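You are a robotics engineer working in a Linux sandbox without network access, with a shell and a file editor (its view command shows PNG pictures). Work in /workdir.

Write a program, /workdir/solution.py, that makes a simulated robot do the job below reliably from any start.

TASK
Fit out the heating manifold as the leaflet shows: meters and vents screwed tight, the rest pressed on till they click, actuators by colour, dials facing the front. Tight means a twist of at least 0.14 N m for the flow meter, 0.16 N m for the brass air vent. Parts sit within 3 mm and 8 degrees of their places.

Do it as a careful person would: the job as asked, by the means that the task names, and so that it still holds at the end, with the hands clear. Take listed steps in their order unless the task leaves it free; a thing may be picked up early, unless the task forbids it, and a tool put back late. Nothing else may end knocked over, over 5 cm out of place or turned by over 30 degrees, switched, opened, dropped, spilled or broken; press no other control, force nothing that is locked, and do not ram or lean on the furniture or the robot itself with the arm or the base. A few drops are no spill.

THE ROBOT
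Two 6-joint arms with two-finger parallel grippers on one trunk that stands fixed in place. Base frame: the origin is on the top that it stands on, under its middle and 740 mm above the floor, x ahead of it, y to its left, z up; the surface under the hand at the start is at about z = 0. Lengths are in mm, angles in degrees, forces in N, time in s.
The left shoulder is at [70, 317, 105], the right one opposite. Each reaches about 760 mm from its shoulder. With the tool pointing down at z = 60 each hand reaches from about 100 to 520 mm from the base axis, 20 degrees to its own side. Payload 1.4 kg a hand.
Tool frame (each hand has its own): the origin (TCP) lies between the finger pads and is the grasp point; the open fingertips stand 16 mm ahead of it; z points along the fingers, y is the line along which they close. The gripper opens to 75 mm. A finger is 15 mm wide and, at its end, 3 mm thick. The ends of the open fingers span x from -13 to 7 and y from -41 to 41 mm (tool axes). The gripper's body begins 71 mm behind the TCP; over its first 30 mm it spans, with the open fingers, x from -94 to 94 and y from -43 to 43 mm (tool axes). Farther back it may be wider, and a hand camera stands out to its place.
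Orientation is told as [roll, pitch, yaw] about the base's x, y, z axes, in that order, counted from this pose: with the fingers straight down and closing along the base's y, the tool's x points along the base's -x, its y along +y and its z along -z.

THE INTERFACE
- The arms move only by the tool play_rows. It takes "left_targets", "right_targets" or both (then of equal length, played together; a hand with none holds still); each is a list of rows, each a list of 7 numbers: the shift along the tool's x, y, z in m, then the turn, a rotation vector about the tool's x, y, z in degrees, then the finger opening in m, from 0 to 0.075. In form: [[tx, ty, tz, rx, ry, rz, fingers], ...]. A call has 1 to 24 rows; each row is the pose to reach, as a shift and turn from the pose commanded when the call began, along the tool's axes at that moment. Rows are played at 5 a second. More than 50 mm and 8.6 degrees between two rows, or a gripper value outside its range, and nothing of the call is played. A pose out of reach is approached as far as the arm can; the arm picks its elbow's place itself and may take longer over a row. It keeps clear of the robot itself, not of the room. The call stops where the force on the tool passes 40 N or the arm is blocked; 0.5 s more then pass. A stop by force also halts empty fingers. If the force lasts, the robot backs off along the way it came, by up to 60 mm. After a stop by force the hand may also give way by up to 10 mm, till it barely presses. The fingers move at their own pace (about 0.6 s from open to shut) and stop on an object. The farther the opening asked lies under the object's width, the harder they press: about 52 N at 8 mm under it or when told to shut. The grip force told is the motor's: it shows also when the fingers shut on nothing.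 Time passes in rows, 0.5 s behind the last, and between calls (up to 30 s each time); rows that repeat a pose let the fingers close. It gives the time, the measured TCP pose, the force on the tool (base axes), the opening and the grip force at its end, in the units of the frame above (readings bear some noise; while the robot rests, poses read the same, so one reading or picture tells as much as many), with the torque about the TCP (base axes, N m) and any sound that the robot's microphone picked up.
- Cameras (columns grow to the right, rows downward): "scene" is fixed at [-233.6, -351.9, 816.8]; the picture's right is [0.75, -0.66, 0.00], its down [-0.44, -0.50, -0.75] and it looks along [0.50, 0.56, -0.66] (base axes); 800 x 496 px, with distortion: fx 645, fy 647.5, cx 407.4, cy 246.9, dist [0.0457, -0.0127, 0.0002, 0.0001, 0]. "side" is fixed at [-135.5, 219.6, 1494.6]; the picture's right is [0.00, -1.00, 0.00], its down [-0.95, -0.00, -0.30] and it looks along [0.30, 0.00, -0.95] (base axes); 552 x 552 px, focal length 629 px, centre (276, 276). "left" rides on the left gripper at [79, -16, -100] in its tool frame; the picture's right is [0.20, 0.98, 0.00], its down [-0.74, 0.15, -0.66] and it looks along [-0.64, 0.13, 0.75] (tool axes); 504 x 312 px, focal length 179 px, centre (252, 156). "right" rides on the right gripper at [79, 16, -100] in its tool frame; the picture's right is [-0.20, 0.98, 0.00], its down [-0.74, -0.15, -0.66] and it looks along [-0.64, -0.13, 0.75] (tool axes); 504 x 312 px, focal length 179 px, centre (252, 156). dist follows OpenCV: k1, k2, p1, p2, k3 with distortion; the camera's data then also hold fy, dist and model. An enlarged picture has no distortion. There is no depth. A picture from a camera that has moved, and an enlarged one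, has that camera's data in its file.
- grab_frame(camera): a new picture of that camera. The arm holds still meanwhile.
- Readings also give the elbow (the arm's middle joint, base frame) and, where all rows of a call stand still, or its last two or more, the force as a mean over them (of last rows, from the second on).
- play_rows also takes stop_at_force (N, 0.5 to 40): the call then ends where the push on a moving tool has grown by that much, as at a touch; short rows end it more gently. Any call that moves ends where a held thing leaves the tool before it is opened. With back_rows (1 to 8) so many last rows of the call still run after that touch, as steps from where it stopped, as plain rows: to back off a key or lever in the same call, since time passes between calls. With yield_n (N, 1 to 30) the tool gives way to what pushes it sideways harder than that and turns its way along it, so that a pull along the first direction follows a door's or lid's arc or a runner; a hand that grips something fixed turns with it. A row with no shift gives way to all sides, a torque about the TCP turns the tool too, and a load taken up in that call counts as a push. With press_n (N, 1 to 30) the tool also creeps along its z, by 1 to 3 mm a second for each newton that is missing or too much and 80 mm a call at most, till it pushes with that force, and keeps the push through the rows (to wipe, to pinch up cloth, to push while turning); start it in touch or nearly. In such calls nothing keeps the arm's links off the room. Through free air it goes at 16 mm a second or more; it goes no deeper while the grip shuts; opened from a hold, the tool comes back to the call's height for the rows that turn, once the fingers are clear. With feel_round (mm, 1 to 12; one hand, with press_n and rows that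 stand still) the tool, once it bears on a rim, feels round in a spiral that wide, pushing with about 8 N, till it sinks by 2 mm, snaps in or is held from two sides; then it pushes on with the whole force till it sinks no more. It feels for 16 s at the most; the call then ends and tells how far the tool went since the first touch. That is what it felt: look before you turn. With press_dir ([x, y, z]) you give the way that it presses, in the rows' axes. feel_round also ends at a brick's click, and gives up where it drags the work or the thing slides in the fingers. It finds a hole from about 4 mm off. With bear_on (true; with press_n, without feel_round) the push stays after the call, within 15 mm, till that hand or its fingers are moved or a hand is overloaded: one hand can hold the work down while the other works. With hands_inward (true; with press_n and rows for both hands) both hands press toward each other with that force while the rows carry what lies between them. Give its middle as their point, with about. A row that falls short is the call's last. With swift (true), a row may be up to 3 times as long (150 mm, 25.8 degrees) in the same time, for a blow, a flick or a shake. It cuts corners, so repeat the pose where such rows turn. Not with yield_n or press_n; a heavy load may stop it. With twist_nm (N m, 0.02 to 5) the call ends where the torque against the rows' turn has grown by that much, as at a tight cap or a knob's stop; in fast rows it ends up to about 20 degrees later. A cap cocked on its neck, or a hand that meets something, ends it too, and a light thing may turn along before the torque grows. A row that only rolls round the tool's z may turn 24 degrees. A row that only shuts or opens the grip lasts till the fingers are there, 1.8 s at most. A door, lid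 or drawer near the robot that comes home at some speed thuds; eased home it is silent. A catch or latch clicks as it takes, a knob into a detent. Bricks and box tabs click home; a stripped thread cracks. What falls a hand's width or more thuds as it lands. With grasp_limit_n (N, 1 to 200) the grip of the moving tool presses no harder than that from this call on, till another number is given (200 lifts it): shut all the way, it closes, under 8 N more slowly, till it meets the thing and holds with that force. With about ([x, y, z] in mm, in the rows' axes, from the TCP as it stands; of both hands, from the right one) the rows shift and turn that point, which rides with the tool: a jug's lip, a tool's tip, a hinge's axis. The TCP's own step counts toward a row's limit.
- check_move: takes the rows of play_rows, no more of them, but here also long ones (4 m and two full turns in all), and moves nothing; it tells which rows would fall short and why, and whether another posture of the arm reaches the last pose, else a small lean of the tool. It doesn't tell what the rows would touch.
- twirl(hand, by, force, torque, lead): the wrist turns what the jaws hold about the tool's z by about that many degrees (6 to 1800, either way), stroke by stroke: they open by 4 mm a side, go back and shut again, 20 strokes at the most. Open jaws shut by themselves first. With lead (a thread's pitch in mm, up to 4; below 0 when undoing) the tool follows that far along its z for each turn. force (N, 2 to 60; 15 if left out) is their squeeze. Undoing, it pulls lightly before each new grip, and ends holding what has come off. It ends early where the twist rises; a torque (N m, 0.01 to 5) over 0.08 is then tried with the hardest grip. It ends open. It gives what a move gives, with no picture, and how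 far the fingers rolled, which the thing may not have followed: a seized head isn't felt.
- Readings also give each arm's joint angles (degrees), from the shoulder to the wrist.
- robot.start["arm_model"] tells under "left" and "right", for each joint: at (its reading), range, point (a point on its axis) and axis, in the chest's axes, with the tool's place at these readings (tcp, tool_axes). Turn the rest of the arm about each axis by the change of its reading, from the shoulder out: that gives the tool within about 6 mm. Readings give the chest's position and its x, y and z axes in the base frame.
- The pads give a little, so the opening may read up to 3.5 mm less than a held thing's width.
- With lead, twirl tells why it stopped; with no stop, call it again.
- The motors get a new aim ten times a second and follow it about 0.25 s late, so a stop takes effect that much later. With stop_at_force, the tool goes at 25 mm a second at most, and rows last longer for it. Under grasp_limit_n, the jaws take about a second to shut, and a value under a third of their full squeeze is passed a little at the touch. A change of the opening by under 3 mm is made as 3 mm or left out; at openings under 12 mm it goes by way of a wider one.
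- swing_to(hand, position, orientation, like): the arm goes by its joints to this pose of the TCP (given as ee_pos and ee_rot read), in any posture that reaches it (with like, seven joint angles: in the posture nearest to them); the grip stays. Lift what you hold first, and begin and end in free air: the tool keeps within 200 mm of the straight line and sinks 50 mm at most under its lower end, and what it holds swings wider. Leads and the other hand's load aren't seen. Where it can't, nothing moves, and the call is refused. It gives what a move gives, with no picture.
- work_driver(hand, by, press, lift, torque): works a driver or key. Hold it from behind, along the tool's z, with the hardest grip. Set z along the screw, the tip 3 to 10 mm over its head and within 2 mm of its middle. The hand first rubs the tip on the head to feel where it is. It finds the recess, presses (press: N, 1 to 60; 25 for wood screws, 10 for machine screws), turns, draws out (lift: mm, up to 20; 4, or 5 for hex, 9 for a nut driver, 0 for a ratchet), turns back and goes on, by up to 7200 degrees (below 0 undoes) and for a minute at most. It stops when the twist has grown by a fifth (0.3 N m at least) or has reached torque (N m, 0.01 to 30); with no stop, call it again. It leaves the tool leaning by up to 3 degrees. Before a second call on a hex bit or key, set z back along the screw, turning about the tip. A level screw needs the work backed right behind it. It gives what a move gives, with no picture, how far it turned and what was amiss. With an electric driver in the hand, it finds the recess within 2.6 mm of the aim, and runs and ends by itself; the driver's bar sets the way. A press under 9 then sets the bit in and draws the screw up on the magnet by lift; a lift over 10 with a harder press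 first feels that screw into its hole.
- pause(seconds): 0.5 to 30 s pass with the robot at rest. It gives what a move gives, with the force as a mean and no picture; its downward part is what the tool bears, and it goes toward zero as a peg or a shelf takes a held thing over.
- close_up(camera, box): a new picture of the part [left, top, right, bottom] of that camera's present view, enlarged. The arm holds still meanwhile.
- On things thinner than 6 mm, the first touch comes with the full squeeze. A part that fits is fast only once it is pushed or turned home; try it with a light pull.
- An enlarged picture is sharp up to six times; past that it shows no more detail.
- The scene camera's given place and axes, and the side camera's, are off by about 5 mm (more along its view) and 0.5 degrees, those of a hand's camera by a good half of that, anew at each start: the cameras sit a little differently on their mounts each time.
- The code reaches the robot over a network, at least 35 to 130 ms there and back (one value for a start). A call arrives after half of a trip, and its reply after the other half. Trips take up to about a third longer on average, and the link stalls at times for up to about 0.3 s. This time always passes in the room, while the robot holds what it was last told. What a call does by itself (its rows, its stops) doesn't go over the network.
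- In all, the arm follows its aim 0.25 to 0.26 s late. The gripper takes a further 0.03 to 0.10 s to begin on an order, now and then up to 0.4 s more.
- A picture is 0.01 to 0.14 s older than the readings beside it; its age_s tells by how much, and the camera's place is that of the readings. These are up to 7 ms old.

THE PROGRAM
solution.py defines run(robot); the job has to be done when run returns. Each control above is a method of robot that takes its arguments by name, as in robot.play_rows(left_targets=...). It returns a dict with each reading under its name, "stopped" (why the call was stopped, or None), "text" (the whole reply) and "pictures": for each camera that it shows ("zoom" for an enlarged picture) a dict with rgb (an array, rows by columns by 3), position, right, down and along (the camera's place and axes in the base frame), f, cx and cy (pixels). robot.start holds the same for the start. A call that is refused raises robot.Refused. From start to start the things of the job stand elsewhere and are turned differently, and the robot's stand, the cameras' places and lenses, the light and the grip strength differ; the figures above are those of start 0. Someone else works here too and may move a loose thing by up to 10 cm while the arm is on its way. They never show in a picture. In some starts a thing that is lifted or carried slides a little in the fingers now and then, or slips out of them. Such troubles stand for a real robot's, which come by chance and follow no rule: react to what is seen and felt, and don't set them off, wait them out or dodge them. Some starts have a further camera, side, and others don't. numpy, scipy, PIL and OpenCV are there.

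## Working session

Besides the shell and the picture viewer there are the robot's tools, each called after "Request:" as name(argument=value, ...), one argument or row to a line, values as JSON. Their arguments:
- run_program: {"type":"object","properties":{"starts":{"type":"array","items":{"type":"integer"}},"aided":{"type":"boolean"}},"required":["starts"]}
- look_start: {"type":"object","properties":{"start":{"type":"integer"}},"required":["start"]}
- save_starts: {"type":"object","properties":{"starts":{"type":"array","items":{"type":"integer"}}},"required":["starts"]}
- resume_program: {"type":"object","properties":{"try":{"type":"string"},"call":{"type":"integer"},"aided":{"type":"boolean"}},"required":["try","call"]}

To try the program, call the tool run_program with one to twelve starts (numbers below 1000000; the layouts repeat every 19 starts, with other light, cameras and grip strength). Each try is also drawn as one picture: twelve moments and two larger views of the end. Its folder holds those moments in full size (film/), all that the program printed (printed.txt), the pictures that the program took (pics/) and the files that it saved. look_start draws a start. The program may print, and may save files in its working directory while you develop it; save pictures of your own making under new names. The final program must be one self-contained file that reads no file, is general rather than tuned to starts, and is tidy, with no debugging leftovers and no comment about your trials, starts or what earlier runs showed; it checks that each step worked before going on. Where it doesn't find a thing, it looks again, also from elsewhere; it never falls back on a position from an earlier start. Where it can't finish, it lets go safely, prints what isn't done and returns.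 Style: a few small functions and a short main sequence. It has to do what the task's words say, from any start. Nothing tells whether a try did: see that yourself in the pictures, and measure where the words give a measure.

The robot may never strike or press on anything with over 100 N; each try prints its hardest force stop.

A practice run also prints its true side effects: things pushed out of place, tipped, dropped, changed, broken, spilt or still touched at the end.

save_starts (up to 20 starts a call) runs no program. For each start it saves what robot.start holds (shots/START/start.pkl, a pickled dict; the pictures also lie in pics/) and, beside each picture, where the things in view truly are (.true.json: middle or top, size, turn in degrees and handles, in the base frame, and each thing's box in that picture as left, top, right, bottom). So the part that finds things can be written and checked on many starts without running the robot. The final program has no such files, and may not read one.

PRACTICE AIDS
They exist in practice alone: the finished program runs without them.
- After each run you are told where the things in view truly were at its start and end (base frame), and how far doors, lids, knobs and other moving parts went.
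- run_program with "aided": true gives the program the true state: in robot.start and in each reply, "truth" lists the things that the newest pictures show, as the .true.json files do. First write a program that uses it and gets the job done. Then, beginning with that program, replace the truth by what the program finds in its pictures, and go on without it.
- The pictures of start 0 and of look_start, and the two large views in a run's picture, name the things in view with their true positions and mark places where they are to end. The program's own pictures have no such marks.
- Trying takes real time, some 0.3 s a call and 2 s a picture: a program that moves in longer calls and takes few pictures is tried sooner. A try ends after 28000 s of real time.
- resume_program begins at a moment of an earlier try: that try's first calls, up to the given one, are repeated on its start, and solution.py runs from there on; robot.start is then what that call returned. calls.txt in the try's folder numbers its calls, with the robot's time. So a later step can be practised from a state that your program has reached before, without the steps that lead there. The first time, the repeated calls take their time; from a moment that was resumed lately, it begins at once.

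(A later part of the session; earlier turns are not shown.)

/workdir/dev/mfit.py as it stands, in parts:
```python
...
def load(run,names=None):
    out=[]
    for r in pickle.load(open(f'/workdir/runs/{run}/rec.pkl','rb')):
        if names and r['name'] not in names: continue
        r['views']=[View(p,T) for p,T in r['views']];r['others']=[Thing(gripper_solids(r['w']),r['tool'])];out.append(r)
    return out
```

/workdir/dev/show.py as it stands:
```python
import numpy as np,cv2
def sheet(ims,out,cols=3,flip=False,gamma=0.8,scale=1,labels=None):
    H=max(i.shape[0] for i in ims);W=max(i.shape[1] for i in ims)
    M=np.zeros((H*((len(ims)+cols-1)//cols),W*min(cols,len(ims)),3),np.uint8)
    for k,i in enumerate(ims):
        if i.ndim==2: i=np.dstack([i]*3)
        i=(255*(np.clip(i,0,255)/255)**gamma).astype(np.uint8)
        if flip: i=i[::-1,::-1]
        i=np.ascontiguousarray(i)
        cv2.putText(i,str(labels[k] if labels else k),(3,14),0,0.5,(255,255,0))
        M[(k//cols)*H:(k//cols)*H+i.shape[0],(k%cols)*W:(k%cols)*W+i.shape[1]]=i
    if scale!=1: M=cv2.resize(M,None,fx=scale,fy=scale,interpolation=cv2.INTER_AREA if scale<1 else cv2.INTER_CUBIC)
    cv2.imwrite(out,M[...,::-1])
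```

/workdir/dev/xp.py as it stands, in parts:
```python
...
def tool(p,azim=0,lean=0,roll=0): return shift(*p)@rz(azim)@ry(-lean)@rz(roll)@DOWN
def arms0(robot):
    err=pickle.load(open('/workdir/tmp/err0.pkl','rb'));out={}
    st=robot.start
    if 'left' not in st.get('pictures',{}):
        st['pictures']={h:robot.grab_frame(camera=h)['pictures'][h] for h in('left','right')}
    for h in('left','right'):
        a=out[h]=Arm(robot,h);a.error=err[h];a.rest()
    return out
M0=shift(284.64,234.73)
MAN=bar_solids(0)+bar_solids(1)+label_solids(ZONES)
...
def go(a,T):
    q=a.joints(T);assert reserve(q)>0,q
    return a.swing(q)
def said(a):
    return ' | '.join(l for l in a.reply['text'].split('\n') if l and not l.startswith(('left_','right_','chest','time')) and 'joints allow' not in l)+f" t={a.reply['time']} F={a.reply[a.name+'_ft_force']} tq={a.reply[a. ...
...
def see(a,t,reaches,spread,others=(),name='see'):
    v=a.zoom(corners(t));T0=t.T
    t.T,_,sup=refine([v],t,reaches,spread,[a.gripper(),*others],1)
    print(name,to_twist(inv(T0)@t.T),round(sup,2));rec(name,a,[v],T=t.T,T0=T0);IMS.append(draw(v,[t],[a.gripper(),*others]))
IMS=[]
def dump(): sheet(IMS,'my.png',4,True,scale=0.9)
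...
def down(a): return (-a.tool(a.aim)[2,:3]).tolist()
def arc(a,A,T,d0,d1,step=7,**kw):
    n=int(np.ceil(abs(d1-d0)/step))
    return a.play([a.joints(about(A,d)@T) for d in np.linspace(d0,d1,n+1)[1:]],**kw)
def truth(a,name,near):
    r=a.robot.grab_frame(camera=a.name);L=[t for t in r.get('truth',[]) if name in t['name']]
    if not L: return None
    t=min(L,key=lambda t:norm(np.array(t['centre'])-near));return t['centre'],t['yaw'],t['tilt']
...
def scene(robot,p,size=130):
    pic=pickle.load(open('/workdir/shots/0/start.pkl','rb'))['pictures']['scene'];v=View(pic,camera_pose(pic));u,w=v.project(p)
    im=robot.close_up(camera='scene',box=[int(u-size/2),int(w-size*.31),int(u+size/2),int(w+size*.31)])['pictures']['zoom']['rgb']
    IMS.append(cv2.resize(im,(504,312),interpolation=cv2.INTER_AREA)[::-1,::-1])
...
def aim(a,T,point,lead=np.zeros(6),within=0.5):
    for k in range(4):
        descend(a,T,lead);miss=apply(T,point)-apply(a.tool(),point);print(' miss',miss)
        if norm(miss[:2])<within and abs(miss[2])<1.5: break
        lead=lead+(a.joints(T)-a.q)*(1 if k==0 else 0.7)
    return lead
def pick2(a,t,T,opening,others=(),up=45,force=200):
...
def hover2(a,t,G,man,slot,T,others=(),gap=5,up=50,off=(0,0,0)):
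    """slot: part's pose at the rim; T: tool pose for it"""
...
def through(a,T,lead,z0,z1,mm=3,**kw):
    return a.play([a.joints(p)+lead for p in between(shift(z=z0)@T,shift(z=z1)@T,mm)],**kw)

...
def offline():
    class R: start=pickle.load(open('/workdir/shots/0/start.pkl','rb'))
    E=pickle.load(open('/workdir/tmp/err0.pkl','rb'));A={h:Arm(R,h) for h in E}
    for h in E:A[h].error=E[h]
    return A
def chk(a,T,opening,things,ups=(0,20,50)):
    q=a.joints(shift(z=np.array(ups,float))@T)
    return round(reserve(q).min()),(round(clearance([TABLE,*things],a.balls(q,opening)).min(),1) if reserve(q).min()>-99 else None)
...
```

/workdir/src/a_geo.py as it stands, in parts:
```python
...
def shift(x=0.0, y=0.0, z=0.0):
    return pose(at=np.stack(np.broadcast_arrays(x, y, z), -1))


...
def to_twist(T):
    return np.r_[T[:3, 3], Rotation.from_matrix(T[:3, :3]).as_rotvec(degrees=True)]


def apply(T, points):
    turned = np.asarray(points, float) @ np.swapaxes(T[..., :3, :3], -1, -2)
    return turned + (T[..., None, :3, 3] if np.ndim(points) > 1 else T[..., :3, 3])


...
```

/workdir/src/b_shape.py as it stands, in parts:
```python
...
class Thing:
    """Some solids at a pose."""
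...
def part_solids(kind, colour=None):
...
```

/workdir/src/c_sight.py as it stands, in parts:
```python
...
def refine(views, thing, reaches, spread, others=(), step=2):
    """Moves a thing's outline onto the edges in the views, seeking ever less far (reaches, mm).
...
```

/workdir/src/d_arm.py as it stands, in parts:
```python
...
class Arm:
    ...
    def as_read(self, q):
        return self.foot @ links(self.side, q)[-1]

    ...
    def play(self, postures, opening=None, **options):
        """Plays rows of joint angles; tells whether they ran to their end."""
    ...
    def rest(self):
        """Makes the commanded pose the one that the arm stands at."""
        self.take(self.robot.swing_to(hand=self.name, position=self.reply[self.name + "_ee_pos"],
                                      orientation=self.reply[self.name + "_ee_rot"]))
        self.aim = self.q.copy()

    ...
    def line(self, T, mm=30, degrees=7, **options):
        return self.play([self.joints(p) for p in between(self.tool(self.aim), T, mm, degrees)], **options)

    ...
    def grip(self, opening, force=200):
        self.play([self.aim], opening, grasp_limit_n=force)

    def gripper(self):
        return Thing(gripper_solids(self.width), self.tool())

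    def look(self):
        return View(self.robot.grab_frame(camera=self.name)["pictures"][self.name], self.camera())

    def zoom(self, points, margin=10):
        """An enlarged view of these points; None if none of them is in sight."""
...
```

Request:
resume_program(
  try="028_start0",
  call=54,
)

```text
start 0: the program ran to its end; ended at 99 s after 47 calls; force stops 0; side effects: none; picture: runs/029_start0/film.png
truly, at the start (base frame, mm): flow meter middle [274.0, -5.0, 53.0], turned -79.0 degrees; flow meter middle [287.0, -70.0, 53.0], turned -79.0 degrees; flow meter middle [299.0, -134.0, 53.0], turned -79.0 degrees; flow meter middle [336.0, 7.0, 53.0], turned -79.0 degrees; red locking collar middle [272.0, 581.0, 11.0], turned 39.0 degrees; red locking collar middle [69.0, 483.0, 11.0], turned -146.0 degrees; red locking collar middle [278.0, 741.0, 11.0], turned 90.0 degrees; red locking collar middle [521.0, 413.0, 11.0], turned 2.0 degrees; brass air vent middle [349.0, -57.0, 52.0], turned -79.0 degrees; brass air vent middle [362.0, -122.0, 52.0], turned -79.0 degrees; green actuator middle [354.0, 503.0, 26.0], turned -101.0 degrees; yellow actuator middle [382.0, 718.0, 21.0], turned 117.0 degrees; purple actuator middle [436.0, 539.0, 26.0], turned -75.0 degrees; orange actuator middle [365.0, 592.0, 26.0], turned -108.0 degrees; red valve handle middle [143.0, 505.0, 9.0], turned -176.0 degrees; blue valve handle middle [621.0, 540.0, 9.0], turned 140.0 degrees
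truly, at the end (base frame, mm): flow meter middle [274.0, -5.0, 53.0], turned -79.0 degrees; flow meter middle [287.0, -70.0, 53.0], turned -79.0 degrees; flow meter middle [299.0, -134.0, 53.0], turned -79.0 degrees; flow meter middle [336.0, 7.0, 53.0], turned -79.0 degrees; red locking collar middle [272.0, 581.0, 11.0], turned 39.0 degrees; red locking collar middle [69.0, 483.0, 11.0], turned -146.0 degrees; red locking collar middle [278.0, 741.0, 11.0], turned 90.0 degrees; red locking collar middle [521.0, 413.0, 11.0], turned 2.0 degrees; brass air vent middle [349.0, -57.0, 52.0], turned -79.0 degrees; brass air vent middle [362.0, -122.0, 52.0], turned -79.0 degrees; green actuator middle [354.0, 503.0, 26.0], turned -101.0 degrees; yellow actuator middle [382.0, 718.0, 21.0], turned 117.0 degrees; purple actuator middle [436.0, 539.0, 26.0], turned -75.0 degrees; orange actuator middle [365.0, 592.0, 26.0], turned -108.0 degrees; red valve handle middle [143.0, 505.0, 9.0], turned -176.0 degrees; blue valve handle middle [621.0, 540.0, 9.0], turned 140.0 degrees
see [-0.1 -0.1  1.1  2.5 -1.7 -7.9] 0.66
[  -0.1    0.1   -7.9    0.1   -3.6 -117.9]
 miss [ 0.  -0.9 -0.4]
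 miss [1.3 0.  0.6]
 miss [-0.1 -0.  -1.6]
 miss [ 0.2 -0.2  0.5]
 t=77.1 F=[0.4, 0.8, 1.0] tq=[-0.02, 0.01, 0.01] w=13.0 g=51.8
5  t=78.8 F=[0.3, 0.1, 6.0] tq=[-0.02, 0.06, -0.02] w=13.0 g=51.9 [-0.6  0.  -9.4  3.  -1.1 -7.8]
10  t=80.4 F=[-1.6, -0.3, 9.8] tq=[-0.01, 0.1, 0.03] w=13.0 g=51.6 [ -0.7   0.3 -10.2   3.8  -0.4  -7.8]
15  t=82.0 F=[-1.5, -2.1, 13.0] tq=[0.04, 0.26, -0.01] w=13.0 g=52.1 [ -0.8   1.3 -13.    4.8   0.   -7.9]
22  t=83.7 F=[-3.2, -0.8, 19.2] tq=[-0.03, 0.2, -0.02] w=13.0 g=52.1 [ -1.2   4.9 -18.8   6.3   0.7  -8. ]
30  t=85.3 F=[-5.5, 0.0, 25.4] tq=[-0.22, 0.25, -0.09] w=13.2 g=51.6 [ -0.9   8.8 -30.4   8.1   1.   -8. ]
 t=90.2 F=[0.0, 0.1, 0.5] tq=[0.0, 0.01, 0.07] w=13.5 g=20.6
 t=91.7 F=[1.4, 1.2, 0.7] tq=[-0.02, 0.03, -0.08] w=13.5 g=21.0 [ -3.7   9.7 -28.5   8.1   2.3  11.4]
 t=93.3 F=[0.8, 0.6, 0.1] tq=[-0.07, -0.01, -0.02] w=13.5 g=20.3 [ -6.9   7.5 -28.3   7.7   3.9  31. ]
 t=94.9 F=[-1.5, 0.8, 0.2] tq=[-0.04, -0.04, -0.02] w=13.5 g=20.3 [ -9.1   5.  -28.3   7.4   5.4  51.1]
 t=96.4 F=[-2.0, 1.0, -0.8] tq=[0.01, -0.1, -0.04] w=13.5 g=20.6 [-10.1   1.2 -28.4   6.5   6.4  71.3]
```

View /workdir/runs/029_start0/my.png

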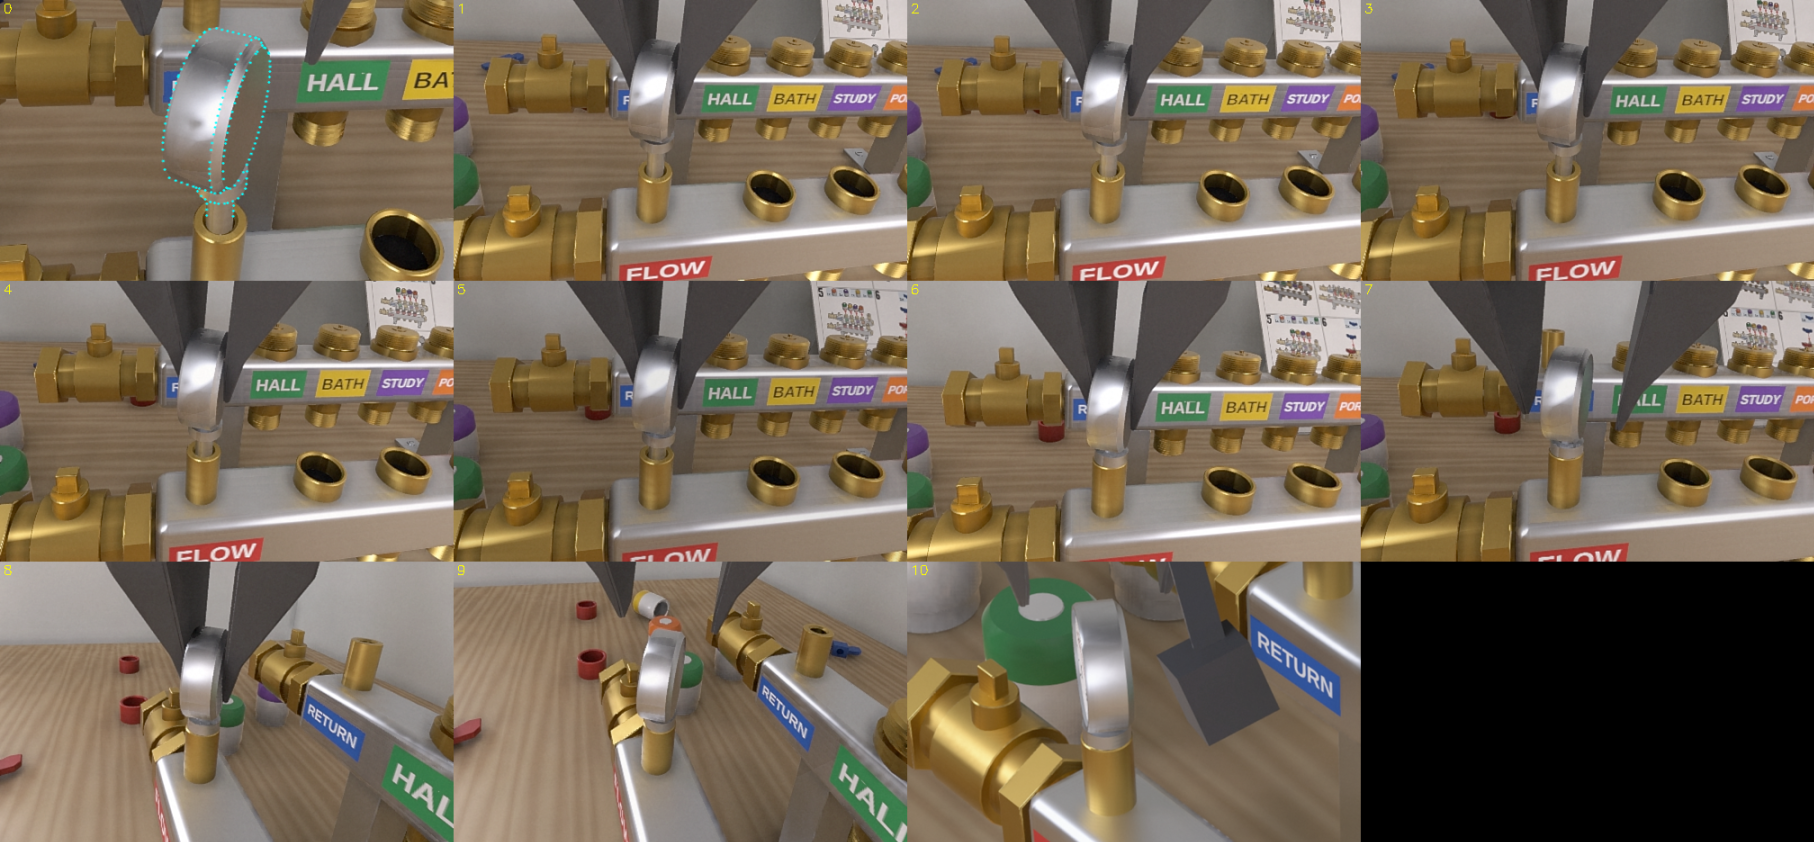

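```bash
cd /workdir; cat > solution.py <<'E'
import sys;sys.path.insert(0,'/workdir/dev')
from xp import *
def run(robot):
    A=arms0(robot);b=A['right'];man=Thing(MAN,M0);a=A['left']
    S=M0@shift(0,136.8,108.8);d=Thing(part_solids('dial'),S@shift(z=-24.3)@rz(321))
    shot=lambda:IMS.append(a.zoom(apply(S,box((-25,25),(-25,25),(-25,65)))).rgb)
    try:
        T=tool([284.6,371.5,138],-39,20);go(a,shift(z=60)@T);a.line(shift(z=25)@T,opening=60)
        vs=[a.zoom(apply(S,box((-50,50),(-70,70),(-20,20))),0),a.look()]
        man.T,_,sup=refine(vs,man,[5,3,2,1,0.7],[4,4,4,.4,.4,.4],[a.gripper(),d],2);S=man.T@shift(0,136.8,108.8)
        d.T=S@shift(z=-24.3)@rz(321);see(a,d,[4,3,2,1,.7],[1,1,4,3,3,5],[man]);print(to_twist(inv(S)@d.T))
        T=tool(apply(d.T,(0,0,52)),-39,20);lead=aim(a,shift(z=20)@T,(0,0,0));through(a,T,lead,20,0);a.grip(0,25);print(said(a));shot()
        G=inv(a.tool())@d.T;rel=lambda:(to_twist(inv(S)@a.tool()@G))
        T=a.tool(a.aim);arc(a,S,T,0,39,4);print(said(a),rel());a.grip(0)
        for p in (15,30):
            a.play([a.aim]*8,press_n=p,press_dir=down(a));print(p,said(a),rel());shot()
        print(a.reply['text']);print(a.reply.keys())
        a.rest();a.grip(60);a.rest();a.grip(0)
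        for k in range(7):
            a.line(shift(z=4)@a.tool(a.aim));print(said(a),rel())
        shot();a.rest();a.grip(60);a.line(shift(z=40)@a.tool());shot();scene(robot,S[:3,3]+[0,0,20],80)
    finally: dump()
E
tail -1 runs/029_start0/calls.txt
```

```text
101 98.6 s close_up
```

Request:
resume_program(
  try="029_start0",
  call=101,
)

```text
start 0: the program ran to its end; ended at 131 s after 37 calls; force stops 0; side effects: none; picture: runs/030_start0/film.png
truly, at the start (base frame, mm): flow meter middle [274.0, -5.0, 53.0], turned -79.0 degrees; flow meter middle [287.0, -70.0, 53.0], turned -79.0 degrees; flow meter middle [299.0, -134.0, 53.0], turned -79.0 degrees; flow meter middle [336.0, 7.0, 53.0], turned -79.0 degrees; red locking collar middle [272.0, 581.0, 11.0], turned 39.0 degrees; red locking collar middle [69.0, 483.0, 11.0], turned -146.0 degrees; red locking collar middle [278.0, 741.0, 11.0], turned 90.0 degrees; red locking collar middle [521.0, 413.0, 11.0], turned 2.0 degrees; brass air vent middle [349.0, -57.0, 52.0], turned -79.0 degrees; brass air vent middle [362.0, -122.0, 52.0], turned -79.0 degrees; green actuator middle [354.0, 503.0, 26.0], turned -101.0 degrees; yellow actuator middle [382.0, 718.0, 21.0], turned 117.0 degrees; purple actuator middle [436.0, 539.0, 26.0], turned -75.0 degrees; orange actuator middle [365.0, 592.0, 26.0], turned -108.0 degrees; red valve handle middle [143.0, 505.0, 9.0], turned -176.0 degrees; blue valve handle middle [621.0, 540.0, 9.0], turned 140.0 degrees
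truly, at the end (base frame, mm): flow meter middle [274.0, -5.0, 53.0], turned -79.0 degrees; flow meter middle [287.0, -70.0, 53.0], turned -79.0 degrees; flow meter middle [299.0, -134.0, 53.0], turned -79.0 degrees; flow meter middle [336.0, 7.0, 53.0], turned -79.0 degrees; red locking collar middle [272.0, 581.0, 11.0], turned 39.0 degrees; red locking collar middle [69.0, 483.0, 11.0], turned -146.0 degrees; red locking collar middle [278.0, 741.0, 11.0], turned 90.0 degrees; red locking collar middle [521.0, 413.0, 11.0], turned 2.0 degrees; brass air vent middle [349.0, -57.0, 52.0], turned -79.0 degrees; brass air vent middle [362.0, -122.0, 52.0], turned -79.0 degrees; green actuator middle [354.0, 503.0, 26.0], turned -101.0 degrees; yellow actuator middle [382.0, 718.0, 21.0], turned 117.0 degrees; purple actuator middle [436.0, 539.0, 26.0], turned -75.0 degrees; orange actuator middle [365.0, 592.0, 26.0], turned -108.0 degrees; red valve handle middle [143.0, 505.0, 9.0], turned -176.0 degrees; blue valve handle middle [621.0, 540.0, 9.0], turned 140.0 degrees
see [0.2 0.1 0.5 0.1 1.4 7.9] 0.82
[  0.3  -0.  -23.8   0.5   1.3 -31.1]
 miss [-0.2 -0.3  0.5]
 t=111.1 F=[-0.7, 0.8, 2.9] tq=[-0.03, 0.01, 0.01] w=39.9 g=21.6
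heard: snap t=113.8 F=[0.7, 1.5, 1.7] tq=[-0.03, 0.04, -0.02] w=39.9 g=22.4 [  0.   -0.3 -23.9  -0.    1.6   7.3]
15  t=116.8 F=[-3.0, -0.9, 14.7] tq=[-0.18, 0.07, -0.05] w=39.4 g=49.4 [  2.    0.4 -24.1   0.5  -1.1   7.6]
30  t=119.0 F=[-6.7, -2.3, 28.3] tq=[-0.15, 0.07, 0.04] w=39.1 g=47.8 [  5.3   1.6 -29.    1.2  -4.    8.1]
time: 119.0
left_ee_pos: [286.4, 368.9, 127.5]
left_ee_rot: [1.5, -19.2, -1.3]
left_ft_force: [-6.7, -2.3, 28.3]
left_mean force: [-5.54, -1.54, 25.12]
left_wrist_torque: [-0.15, 0.07, 0.04]
left_width: 39.1
left_grasp_force: 47.8
left_joint angles: [-17.0, -16.0, 0.0, 117.4, 59.8, 85.5, -17.3]
left_elbow: [8.9, 285.1, 359.0]
right_ee_pos: [352.2, -279.3, 230.9]
right_ee_rot: [2.7, -29.1, -2.3]
right_ft_force: [0.8, 0.6, -0.2]
right_mean force: [-0.09, -0.16, -0.19]
right_wrist_torque: [-0.02, 0.01, 0.0]
right_width: 75.0
right_grasp_force: 0.0
right_joint angles: [3.4, -8.5, 0.0, 89.9, 69.4, 90.0, 4.9]
right_elbow: [40.9, -301.0, 366.0]
left joints allow a turn about the tool's z of: [100.0, -150.0]
chest position: [-0.2, -0.1, 105.0]
chest axes: [[1.0, 0.0, 0.0003], [0.0, 1.0, 0.0003], [-0.0003, -0.0003, 1.0]]
dict_keys(['stopped', 'text', 'time', 'left_ee_pos', 'left_ee_rot', 'left_ft_force', 'left_mean force', 'left_wrist_torque', 'left_width', 'left_grasp_force', 'left_joint angles', 'left_elbow', 'right_ee_pos', 'right_ee_rot', 'right_ft_force', 'right_mean force', 'right_wrist_torque', 'right_width', 'right_grasp_force', 'right_joint angles', 'right_elbow', "left joints allow a turn about the tool's z of", 'chest position', 'chest axes', 'pictures'])
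 t=123.9 F=[-0.8, 0.3, -5.1] tq=[0.03, -0.06, 0.0] w=39.1 g=51.9 [  6.    1.4 -25.9   1.3  -4.5   8.1]
 t=124.6 F=[-1.4, -0.1, -6.0] tq=[0.01, -0.08, 0.0] w=39.1 g=52.0 [  5.8   1.2 -25.9   1.2  -4.2   8. ]
 t=125.4 F=[0.4, 0.8, -8.3] tq=[0.03, -0.09, 0.01] w=39.1 g=52.4 [  5.5   1.4 -25.    1.1  -3.6   8.1]
 t=126.2 F=[1.1, -0.3, -7.3] tq=[0.05, -0.1, 0.01] w=39.0 g=52.4 [  4.8   1.4 -21.3   1.2  -3.6   8.1]
 t=127.0 F=[-0.7, -0.4, -4.2] tq=[0.0, -0.05, -0.06] w=39.0 g=51.4 [  4.8   1.9 -12.8   1.2  -3.8   8.1]
heard: pop t=127.7 F=[-1.4, -0.6, -1.2] tq=[-0.02, 0.0, 0.0] w=39.0 g=51.3 [ 4.9  1.7 -6.1  1.3 -4.   8.1]
 t=128.5 F=[0.5, 0.3, -0.9] tq=[0.02, -0.01, -0.03] w=39.0 g=51.6 [ 4.6  1.6 -2.5  1.3 -4.   8.1]
```

```bash
cd /workdir; python3 - <<'E'
import sys;sys.path.insert(0,'dev')
from show import sheet
import cv2,glob
f=[f'runs/022_start0/pics/{n}.png' for n in ('191_zoom','206_zoom','214_zoom','229_left','231_left','234_left')]
ims=[cv2.imread(x)[...,::-1] for x in f]
sheet(ims,'tmp/a.png',3,True,gamma=0.6,scale=1.2)
print([ (d,len(glob.glob(d+'/pics/*.png'))) for d in sorted(glob.glob('runs/00[2-7]*'))])
E
ls runs/002_start0/pics runs/002_start0 | head -60
```

```text
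[('runs/002_start0', 15), ('runs/003_start16', 4), ('runs/004_start0', 15), ('runs/005_start5', 14), ('runs/006_start0', 71), ('runs/007_start0', 71), ('runs/007_start19', 71)]
runs/002_start0:
calls.txt
film
film.png
pics
printed.txt
solution.py

runs/002_start0/pics:
000_left.json
000_left.png
000_right.json
000_right.png
000_scene.json
000_scene.png
000_side.json
000_side.png
001_zoom.json
001_zoom.png
002_zoom.json
002_zoom.png
003_zoom.json
003_zoom.png
004_zoom.json
004_zoom.png
005_zoom.json
005_zoom.png
006_zoom.json
006_zoom.png
007_zoom.json
007_zoom.png
008_zoom.json
008_zoom.png
009_zoom.json
009_zoom.png
010_zoom.json
010_zoom.png
011_zoom.json
011_zoom.png
```

View /workdir/tmp/a.png

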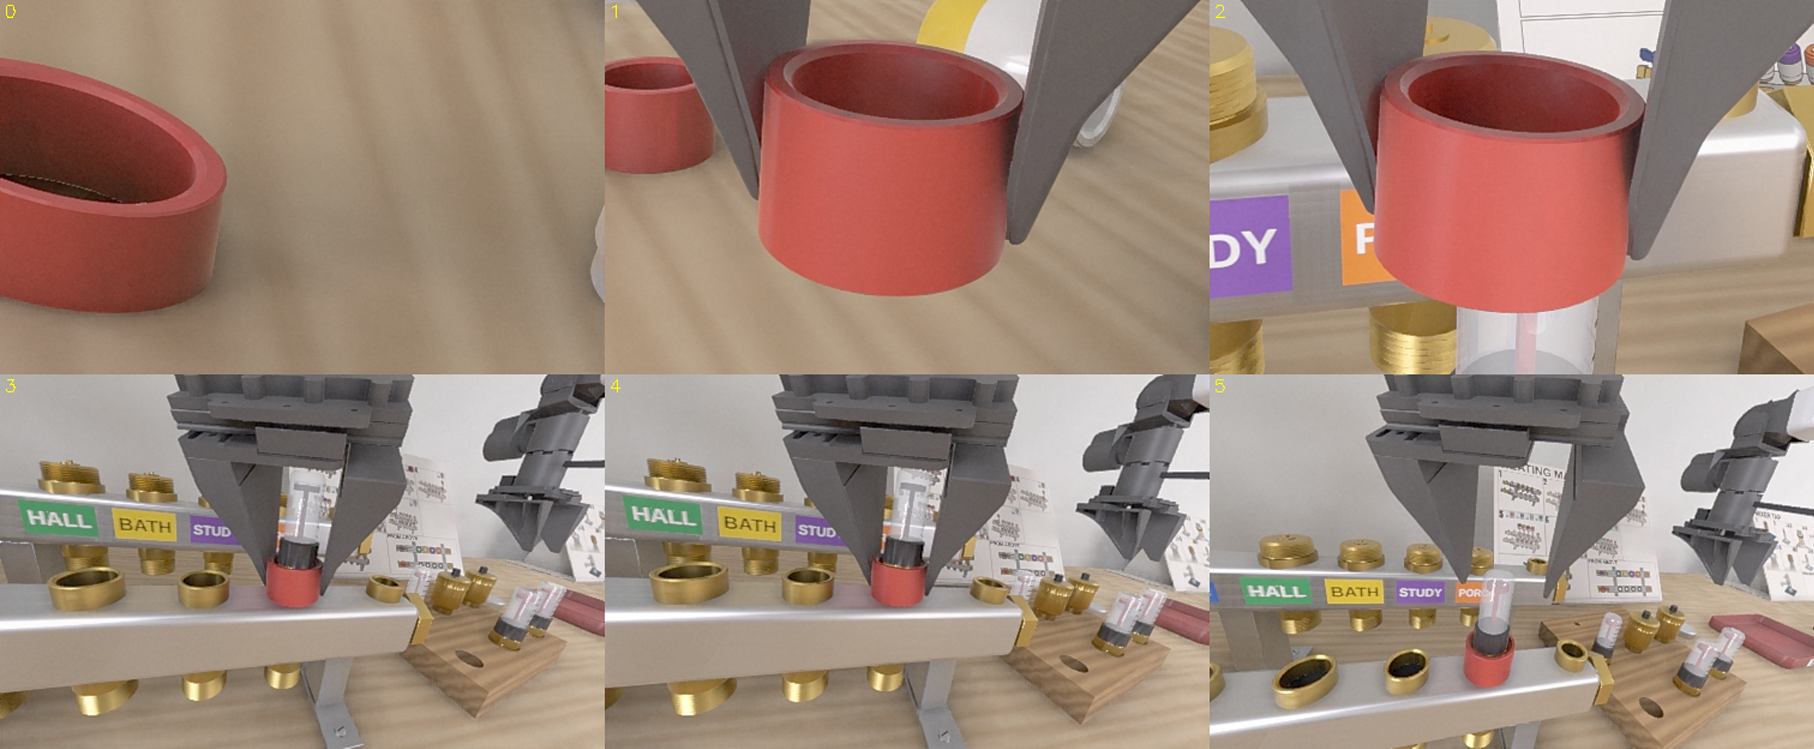

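```bash
cd /workdir; cat > solution.py <<'E'
import sys;sys.path.insert(0,'/workdir/dev')
from xp import *
def put(T,G,slot): return shift(*(apply(M0@slot,(0,0,0))-apply(T@G,(0,0,0))))@T
def run(robot):
  try:
    A=arms0(robot);a=A['left'];b=A['right'];go(b,tool([350,-330,230],0,30))
    a.line(shift(z=80)@a.tool(),opening=50)
    man=Thing(MAN,M0);meter=Thing(part_solids('meter'),M0@shift(0,-75,86))
    t=Thing(part_solids('collar'),shift(272,581,0));go(a,tool([272,500,230],40,30))
    G=pick2(a,t,tool([272,581,21],35,15),55,force=30,up=60)
    go(a,tool([272,500,230],40,30))
    slot=shift(0,-75,156)
    T,G,lead=hover2(a,t,G,man,slot,put(tool([0,0,0],-25,15),G,slot),[meter],up=15)
    rel=lambda:to_twist(inv(man.T@shift(0,-75,0))@a.tool()@G)
    through(a,T,lead,5,-55,5);print(said(a),rel())
    for z in range(-55,-90,-5):
        through(a,T,lead,z,z-5,5);print(z-5,said(a),rel(),truth(a,'collar',[284,160,100]) if z<-65 else '')
        if 'snap' in a.reply['text']: break
    a.rest();a.grip(50);print(said(a));a.line(shift(z=70)@a.tool());print(truth(a,'collar',[284,160,100]))
    # actuator
    go(a,tool([272,450,250],40,30))
    t=Thing(part_solids('actuator','orange'),shift(365,592,0))
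    G=pick2(a,t,tool([365,592,40],65,25),60,force=40,up=50)
    go(a,tool([300,450,250],30,30))
    slot=BARS[1]@shift(0,-75,101)
    T,G,lead=hover2(a,t,G,man,slot,put(tool([0,0,0],-24,25),G,slot),up=20)
    rel=lambda:to_twist(inv(man.T@BARS[1]@shift(0,-75,0))@a.tool()@G)
    for z in range(5,-50,-5):
        through(a,T,lead,z,z-5,2.5);s=said(a);print(z-5,s,rel())
        if 'snap' in s: break
    print(truth(a,'orange',[374,160,150]))
    a.rest();a.grip(60);print(said(a));a.line(shift(z=40)@a.tool());IMS.append(a.look().rgb);print(truth(a,'orange',[374,160,150]))
    # vent
    go(a,tool([300,50,250],-45,30))
    t=Thing(part_solids('vent'),shift(349,-57,19))
    G=pick2(a,t,tool([349,-57,19+45],-50,25),55,force=40,up=50)
    go(a,tool([300,50,230],-45,30))
    slot=shift(0,-141,93.6)
    T,G,lead=hover2(a,t,G,man,slot,put(tool([0,0,0],-42,20),G,slot),[meter],up=20)
    S=man.T@slot;rel=lambda:to_twist(inv(S)@a.tool()@G)
    through(a,T,lead,5,-8,2.5);print(said(a),rel(),truth(a,'vent',[284,94,120]))
    pickle.dump((G,S),open('/workdir/tmp/G.pkl','wb'))
  finally: dump()
E
cat > tmp/t1.py <<'E'
import sys;sys.path.insert(0,'/workdir/dev')
from xp import *
A=offline();a=A['left'];man=Thing(MAN,M0)
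O=[man]+[Thing(part_solids('actuator','green'),shift(*p)) for p in ((354,503,0),(436,539,0))]
print(chk(a,tool([272,581,21],35,15),55,O),chk(a,tool([284,160,104],-25,15),55,O,(0,50,95)),chk(a,tool([365,592,40],65,25),60,O),chk(a,tool([374,160,170],-24,25),60,O,(0,30)),chk(a,tool([349,-57,64],-50,25),60,O,(0,90)),chk(a,tool([284,94,138],-42,20),60,O,(0,30)))
E
python3 tmp/t1.py
```

```text
(31, np.float64(4.1)) (5, np.float64(3.9)) (34, np.float64(5.8)) (15, np.float64(15.0)) (16, np.float64(15.0)) (18, np.float64(15.0))
```

Request:
resume_program(
  try="013_start0",
  call=152,
  aided=true,
)

```text
start 0: the program crashed; ended at 251 s after 38 calls; force stops 1, the hardest at 41 N; side effects: mani meter0 is still touched; picture: runs/031_start0/film.png
truly, at the start (base frame, mm): flow meter middle [274.0, -5.0, 53.0], turned -79.0 degrees; flow meter middle [287.0, -70.0, 53.0], turned -79.0 degrees; flow meter middle [299.0, -134.0, 53.0], turned -79.0 degrees; flow meter middle [336.0, 7.0, 53.0], turned -79.0 degrees; red locking collar middle [272.0, 581.0, 11.0], turned 39.0 degrees; red locking collar middle [69.0, 483.0, 11.0], turned -146.0 degrees; red locking collar middle [278.0, 741.0, 11.0], turned 90.0 degrees; red locking collar middle [521.0, 413.0, 11.0], turned 2.0 degrees; brass air vent middle [349.0, -57.0, 52.0], turned -79.0 degrees; brass air vent middle [362.0, -122.0, 52.0], turned -79.0 degrees; green actuator middle [354.0, 503.0, 26.0], turned -101.0 degrees; yellow actuator middle [382.0, 718.0, 21.0], turned 117.0 degrees; purple actuator middle [436.0, 539.0, 26.0], turned -75.0 degrees; orange actuator middle [365.0, 592.0, 26.0], turned -108.0 degrees; red valve handle middle [143.0, 505.0, 9.0], turned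 -176.0 degrees; blue valve handle middle [621.0, 540.0, 9.0], turned 140.0 degrees
truly, at the end (base frame, mm): flow meter middle [285.0, 160.0, 121.0], turned -12.0 degrees; flow meter middle [287.0, -70.0, 53.0], turned -79.0 degrees; flow meter middle [299.0, -134.0, 53.0], turned -79.0 degrees; flow meter middle [336.0, 8.0, 53.0], turned -79.0 degrees; red locking collar middle [324.0, 664.0, 11.0], turned 34.0 degrees; red locking collar middle [69.0, 483.0, 11.0], turned -146.0 degrees; red locking collar middle [278.0, 741.0, 11.0], turned 90.0 degrees; red locking collar middle [521.0, 413.0, 11.0], turned 2.0 degrees; brass air vent middle [349.0, -57.0, 52.0], turned -79.0 degrees; brass air vent middle [362.0, -122.0, 52.0], turned -79.0 degrees; green actuator middle [354.0, 503.0, 26.0], turned -101.0 degrees; yellow actuator middle [382.0, 718.0, 21.0], turned 117.0 degrees; purple actuator middle [436.0, 539.0, 26.0], turned -75.0 degrees; orange actuator middle [365.0, 592.0, 26.0], turned -108.0 degrees; red valve handle middle [143.0, 505.0, 9.0], turned -176.0 degrees; blue valve handle middle [621.0, 540.0, 9.0], turned 140.0 degrees
before [-0.4  1.2 -1.6  0.1 -0.1 -0.4] 0.78
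 miss [-0.7 -0.9 -6.1]
 miss [ 0.2 -0.  -0.1]
at [-0.1  0.6  0.  -0.3 -0.4  0.1]
grip  t=226.5 F=[-0.2, -0.1, 0.1] tq=[-0.01, 0.03, -0.01] w=0.0 g=32.3 [   4.3   -0.1   19.1   49.  -157.9   -6.9]
held [-0.8  0.6  0.2 -0.7 -0.6 -0. ] 0.03
man [ 0.3  0.7  0.3  0.1 -0.1  0.1] 0.91 [0.1 0.4 0.2]
hover [-0.3 -0.2 -0.3  0.4 -0.  -0. ] 0.06
 miss [-0.4 -0.5 -0. ]
 miss [-0.2  0.3  2.1]
 miss [ 0.7 -0.5  1.3]
 miss [-0.5 -0.1 -1.6]
 t=248.9 F=[-5.9, 4.8, 29.3] tq=[-0.09, 0.01, -0.02] w=0.0 g=32.2 [  0.6  -1.2 146.7  -0.   -6.5 -59.6]
-60  t=249.7 F=[-6.4, 4.2, 33.9] tq=[-0.04, 0.07, -0.04] w=0.0 g=32.1 [  0.6  -1.5 146.7   0.   -7.3 -59.6] 
-65  t=250.4 F=[-6.7, 4.6, 36.2] tq=[-0.11, 0.06, -0.02] w=0.0 g=31.8 [  0.6  -1.6 146.6   0.   -7.7 -59.5] 
-70 stops so far: 1, the hardest at 41 N | stopped in row 1 (left hand): the force on the tool passed its limit at 41 N (the readings are from after the stop); the commanded pose is now the measured one t=251.3 F=[-2.0, 0.4, 3.4] tq=[-0.01, 0.04, -0.03] w=0.1 g=0.8 [ -2.5   1.5 151.9  -0.2  -7.9 -59.4] 
Traceback (most recent call last):
  File "solution.py", line 17, in run
    through(a,T,lead,z,z-5,5);print(z-5,said(a),rel(),truth(a,'collar',[284,160,100]) if z<-65 else '')
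    ~~~~~~~^^^^^^^^^^^^^^^^^^
  File "/workdir/dev/xp.py", line 116, in through
    return a.play([a.joints(p)+lead for p in between(shift(z=z0)@T,shift(z=z1)@T,mm)],**kw)
           ~~~~~~^^^^^^^^^^^^^^^^^^^^^^^^^^^^^^^^^^^^^^^^^^^^^^^^^^^^^^^^^^^^^^^^^^^^^^^^^^
  File "/workdir/src/d_arm.py", line 93, in play
    self.take(self.robot.play_rows(**{self.name + "_targets": rows}, **options))
              ~~~~~~~~~~~~~~~~~~~~^^^^^^^^^^^^^^^^^^^^^^^^^^^^^^^^^^^^^^^^^^^^^
Refused: row 1 steps farther than a row can; nothing moved
```

```bash
cd /workdir; cat > solution.py <<'E'
import sys;sys.path.insert(0,'/workdir/dev')
from xp import *
def run(robot):
    A=arms0(robot);a=A['right'];a.opening=0;out=[]
    for p,az,l,ro in (([330,-380,15],-20,30,0),([250,-420,15],30,35,0),([400,-330,15],-60,40,20)):
        T=tool(p,az,l,ro);go(a,shift(z=60)@T);a.line(T,6)
        q0=a.aim.copy()
        for z in (-10,-20,-30,-20,-10):
            a.line(shift(z=z)@T,5);a.play([a.aim]*2);r=a.reply
            out.append((a.aim.copy(),a.q.copy(),r['right_ft_force'],r['right_wrist_torque'],r['stopped']))
        a.line(shift(z=60)@T,15)
        for k in range(6):
            a.play([a.aim+np.random.default_rng(k).normal(size=6)*1.0]);r=a.reply;out.append((a.aim.copy(),a.q.copy(),r['right_ft_force'],r['right_wrist_torque'],'free'))
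    pickle.dump(out,open('out.pkl','wb'))
E
cat > tmp/t3.py <<'E'
import sys,glob;sys.path.insert(0,'/workdir/dev')
from xp import *
A=offline();a=A['right']
for f in sorted(glob.glob('runs/032*/out.pkl')):
  X=[];Y=[]
  for aim_,q,F,M,st in pickle.load(open(f,'rb')):
    T=a.as_read(q);J=[]
    for k in range(6):
        T2=a.as_read(q+np.eye(6)[k]*0.01);J.append(np.r_[(T2-T)[:3,3]/1000,Rotation.from_matrix(T2[:3,:3]@T[:3,:3].T).as_rotvec()]/np.radians(0.01))
    tau=-np.array(J)@np.r_[F,M];X.append(np.radians(aim_-q));Y.append(tau)
    if st!='free' and 'start0' in f: print(aim_-q,tau.round(2).tolist(),F,st)
  X,Y=np.array(X),np.array(Y);print(f,[np.polyfit(X[:,k],Y[:,k],1).round(2).tolist() for k in range(6)])
E
```

```text
(no output)
```

Request:
run_program(
  starts=[0],
)

```text
start 0: the program ran to its end; ended at 66 s after 59 calls; force stops 0; side effects: none; picture: runs/032_start0/film.png
truly, at the start (base frame, mm): flow meter middle [274.0, -5.0, 53.0], turned -79.0 degrees; flow meter middle [287.0, -70.0, 53.0], turned -79.0 degrees; flow meter middle [299.0, -134.0, 53.0], turned -79.0 degrees; flow meter middle [336.0, 7.0, 53.0], turned -79.0 degrees; red locking collar middle [272.0, 581.0, 11.0], turned 39.0 degrees; red locking collar middle [69.0, 483.0, 11.0], turned -146.0 degrees; red locking collar middle [278.0, 741.0, 11.0], turned 90.0 degrees; red locking collar middle [521.0, 413.0, 11.0], turned 2.0 degrees; brass air vent middle [349.0, -57.0, 52.0], turned -79.0 degrees; brass air vent middle [362.0, -122.0, 52.0], turned -79.0 degrees; green actuator middle [354.0, 503.0, 26.0], turned -101.0 degrees; yellow actuator middle [382.0, 718.0, 21.0], turned 117.0 degrees; purple actuator middle [436.0, 539.0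, 26.0], turned -75.0 degrees; orange actuator middle [365.0, 592.0, 26.0], turned -108.0 degrees; red valve handle middle [143.0, 505.0, 9.0], turned -176.0 degrees; blue valve handle middle [621.0, 540.0, 9.0], turned 140.0 degrees
truly, at the end (base frame, mm): flow meter middle [274.0, -5.0, 53.0], turned -79.0 degrees; flow meter middle [287.0, -70.0, 53.0], turned -79.0 degrees; flow meter middle [299.0, -134.0, 53.0], turned -79.0 degrees; flow meter middle [336.0, 7.0, 53.0], turned -79.0 degrees; red locking collar middle [272.0, 581.0, 11.0], turned 39.0 degrees; red locking collar middle [69.0, 483.0, 11.0], turned -146.0 degrees; red locking collar middle [278.0, 741.0, 11.0], turned 90.0 degrees; red locking collar middle [521.0, 413.0, 11.0], turned 2.0 degrees; brass air vent middle [349.0, -57.0, 52.0], turned -79.0 degrees; brass air vent middle [362.0, -122.0, 52.0], turned -79.0 degrees; green actuator middle [354.0, 503.0, 26.0], turned -101.0 degrees; yellow actuator middle [382.0, 718.0, 21.0], turned 117.0 degrees; purple actuator middle [436.0, 539.0, 26.0], turned -75.0 degrees; orange actuator middle [365.0, 592.0, 26.0], turned -108.0 degrees; red valve handle middle [143.0, 505.0, 9.0], turned -176.0 degrees; blue valve handle middle [621.0, 540.0, 9.0], turned 140.0 degrees
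```

```bash
cd /workdir; python3 tmp/t3.py
```

```text
[0.1 1.1 1.7 0.1 0.2 0.4] [0.09, 1.51, 1.38, 0.19, -0.06, -0.01] [-1.4, 0.2, 6.1] None
[0.1 1.9 2.2 1.9 0.3 0.5] [0.03, 2.81, 2.68, 0.62, -0.01, -0.0] [-1.8, 0.4, 10.5] None
[0.  2.4 2.9 3.7 0.2 0.4] [-0.02, 3.47, 2.82, 0.61, -0.0, 0.02] [-3.7, 1.1, 12.7] None
[-0.1  0.9  1.5  6.5  0.2  0.4] [-0.25, 1.55, 2.19, 1.01, 0.15, -0.05] [2.1, 0.2, 4.3] None
[-0.   0.3  1.   4.7  0.2  0.4] [0.05, 1.22, 1.77, 0.8, -0.01, 0.02] [1.5, -0.7, 3.5] None
[-0.1  1.5  1.5 -2.3 -0.4 -0.3] [0.44, 1.91, 1.84, -0.35, 0.16, -0.04] [-3.8, -0.3, 10.9] None
[ 0.3  2.7  2.8 -5.   0.1 -0.4] [0.88, 3.87, 3.73, -0.68, 0.34, -0.09] [-7.5, -0.5, 22.0] None
[ 1.   3.8  3.9 -7.6  1.  -0.7] [1.46, 5.16, 4.44, -1.4, 0.37, -0.27] [-12.6, -0.2, 30.5] None
[ 0.9  2.6  2.6 -4.7  0.9 -0.8] [1.27, 3.58, 2.83, -1.25, 0.1, -0.26] [-10.6, -0.2, 21.8] None
[ 0.9  1.6  1.  -1.8  0.9 -0.8] [1.05, 2.09, 2.03, -0.29, -0.14, -0.07] [-5.7, -1.8, 11.6] None
[ 0.2  2.3  1.4 -1.2 -2.6  0.7] [0.12, 2.61, 1.84, 0.08, -0.62, 0.14] [-1.2, -0.3, 8.5] None
[ 0.3  3.   1.6 -1.1 -3.7  1.2] [0.17, 3.12, 1.97, -0.07, -0.69, 0.18] [-2.2, -0.3, 10.5] None
[ 0.2  3.5  1.7 -0.5 -5.6  1.3] [0.28, 3.68, 2.2, -0.08, -0.91, 0.22] [-2.9, -0.5, 12.3] None
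[ 0.3  2.2  0.7  1.9 -5.6  1.3] [0.77, 2.69, 1.62, -0.03, -0.94, 0.2] [-1.9, -2.0, 8.9] None
[ 0.3  1.1  0.2  2.8 -4.   1.1] [0.05, 1.65, 1.27, 0.2, -0.34, 0.03] [-0.3, -0.1, 5.1] None
runs/032_start0/out.pkl [[58.71, 0.06], [62.4, 0.41], [65.46, 0.07], [9.78, 0.02], [8.91, -0.01], [8.57, -0.03]]
```

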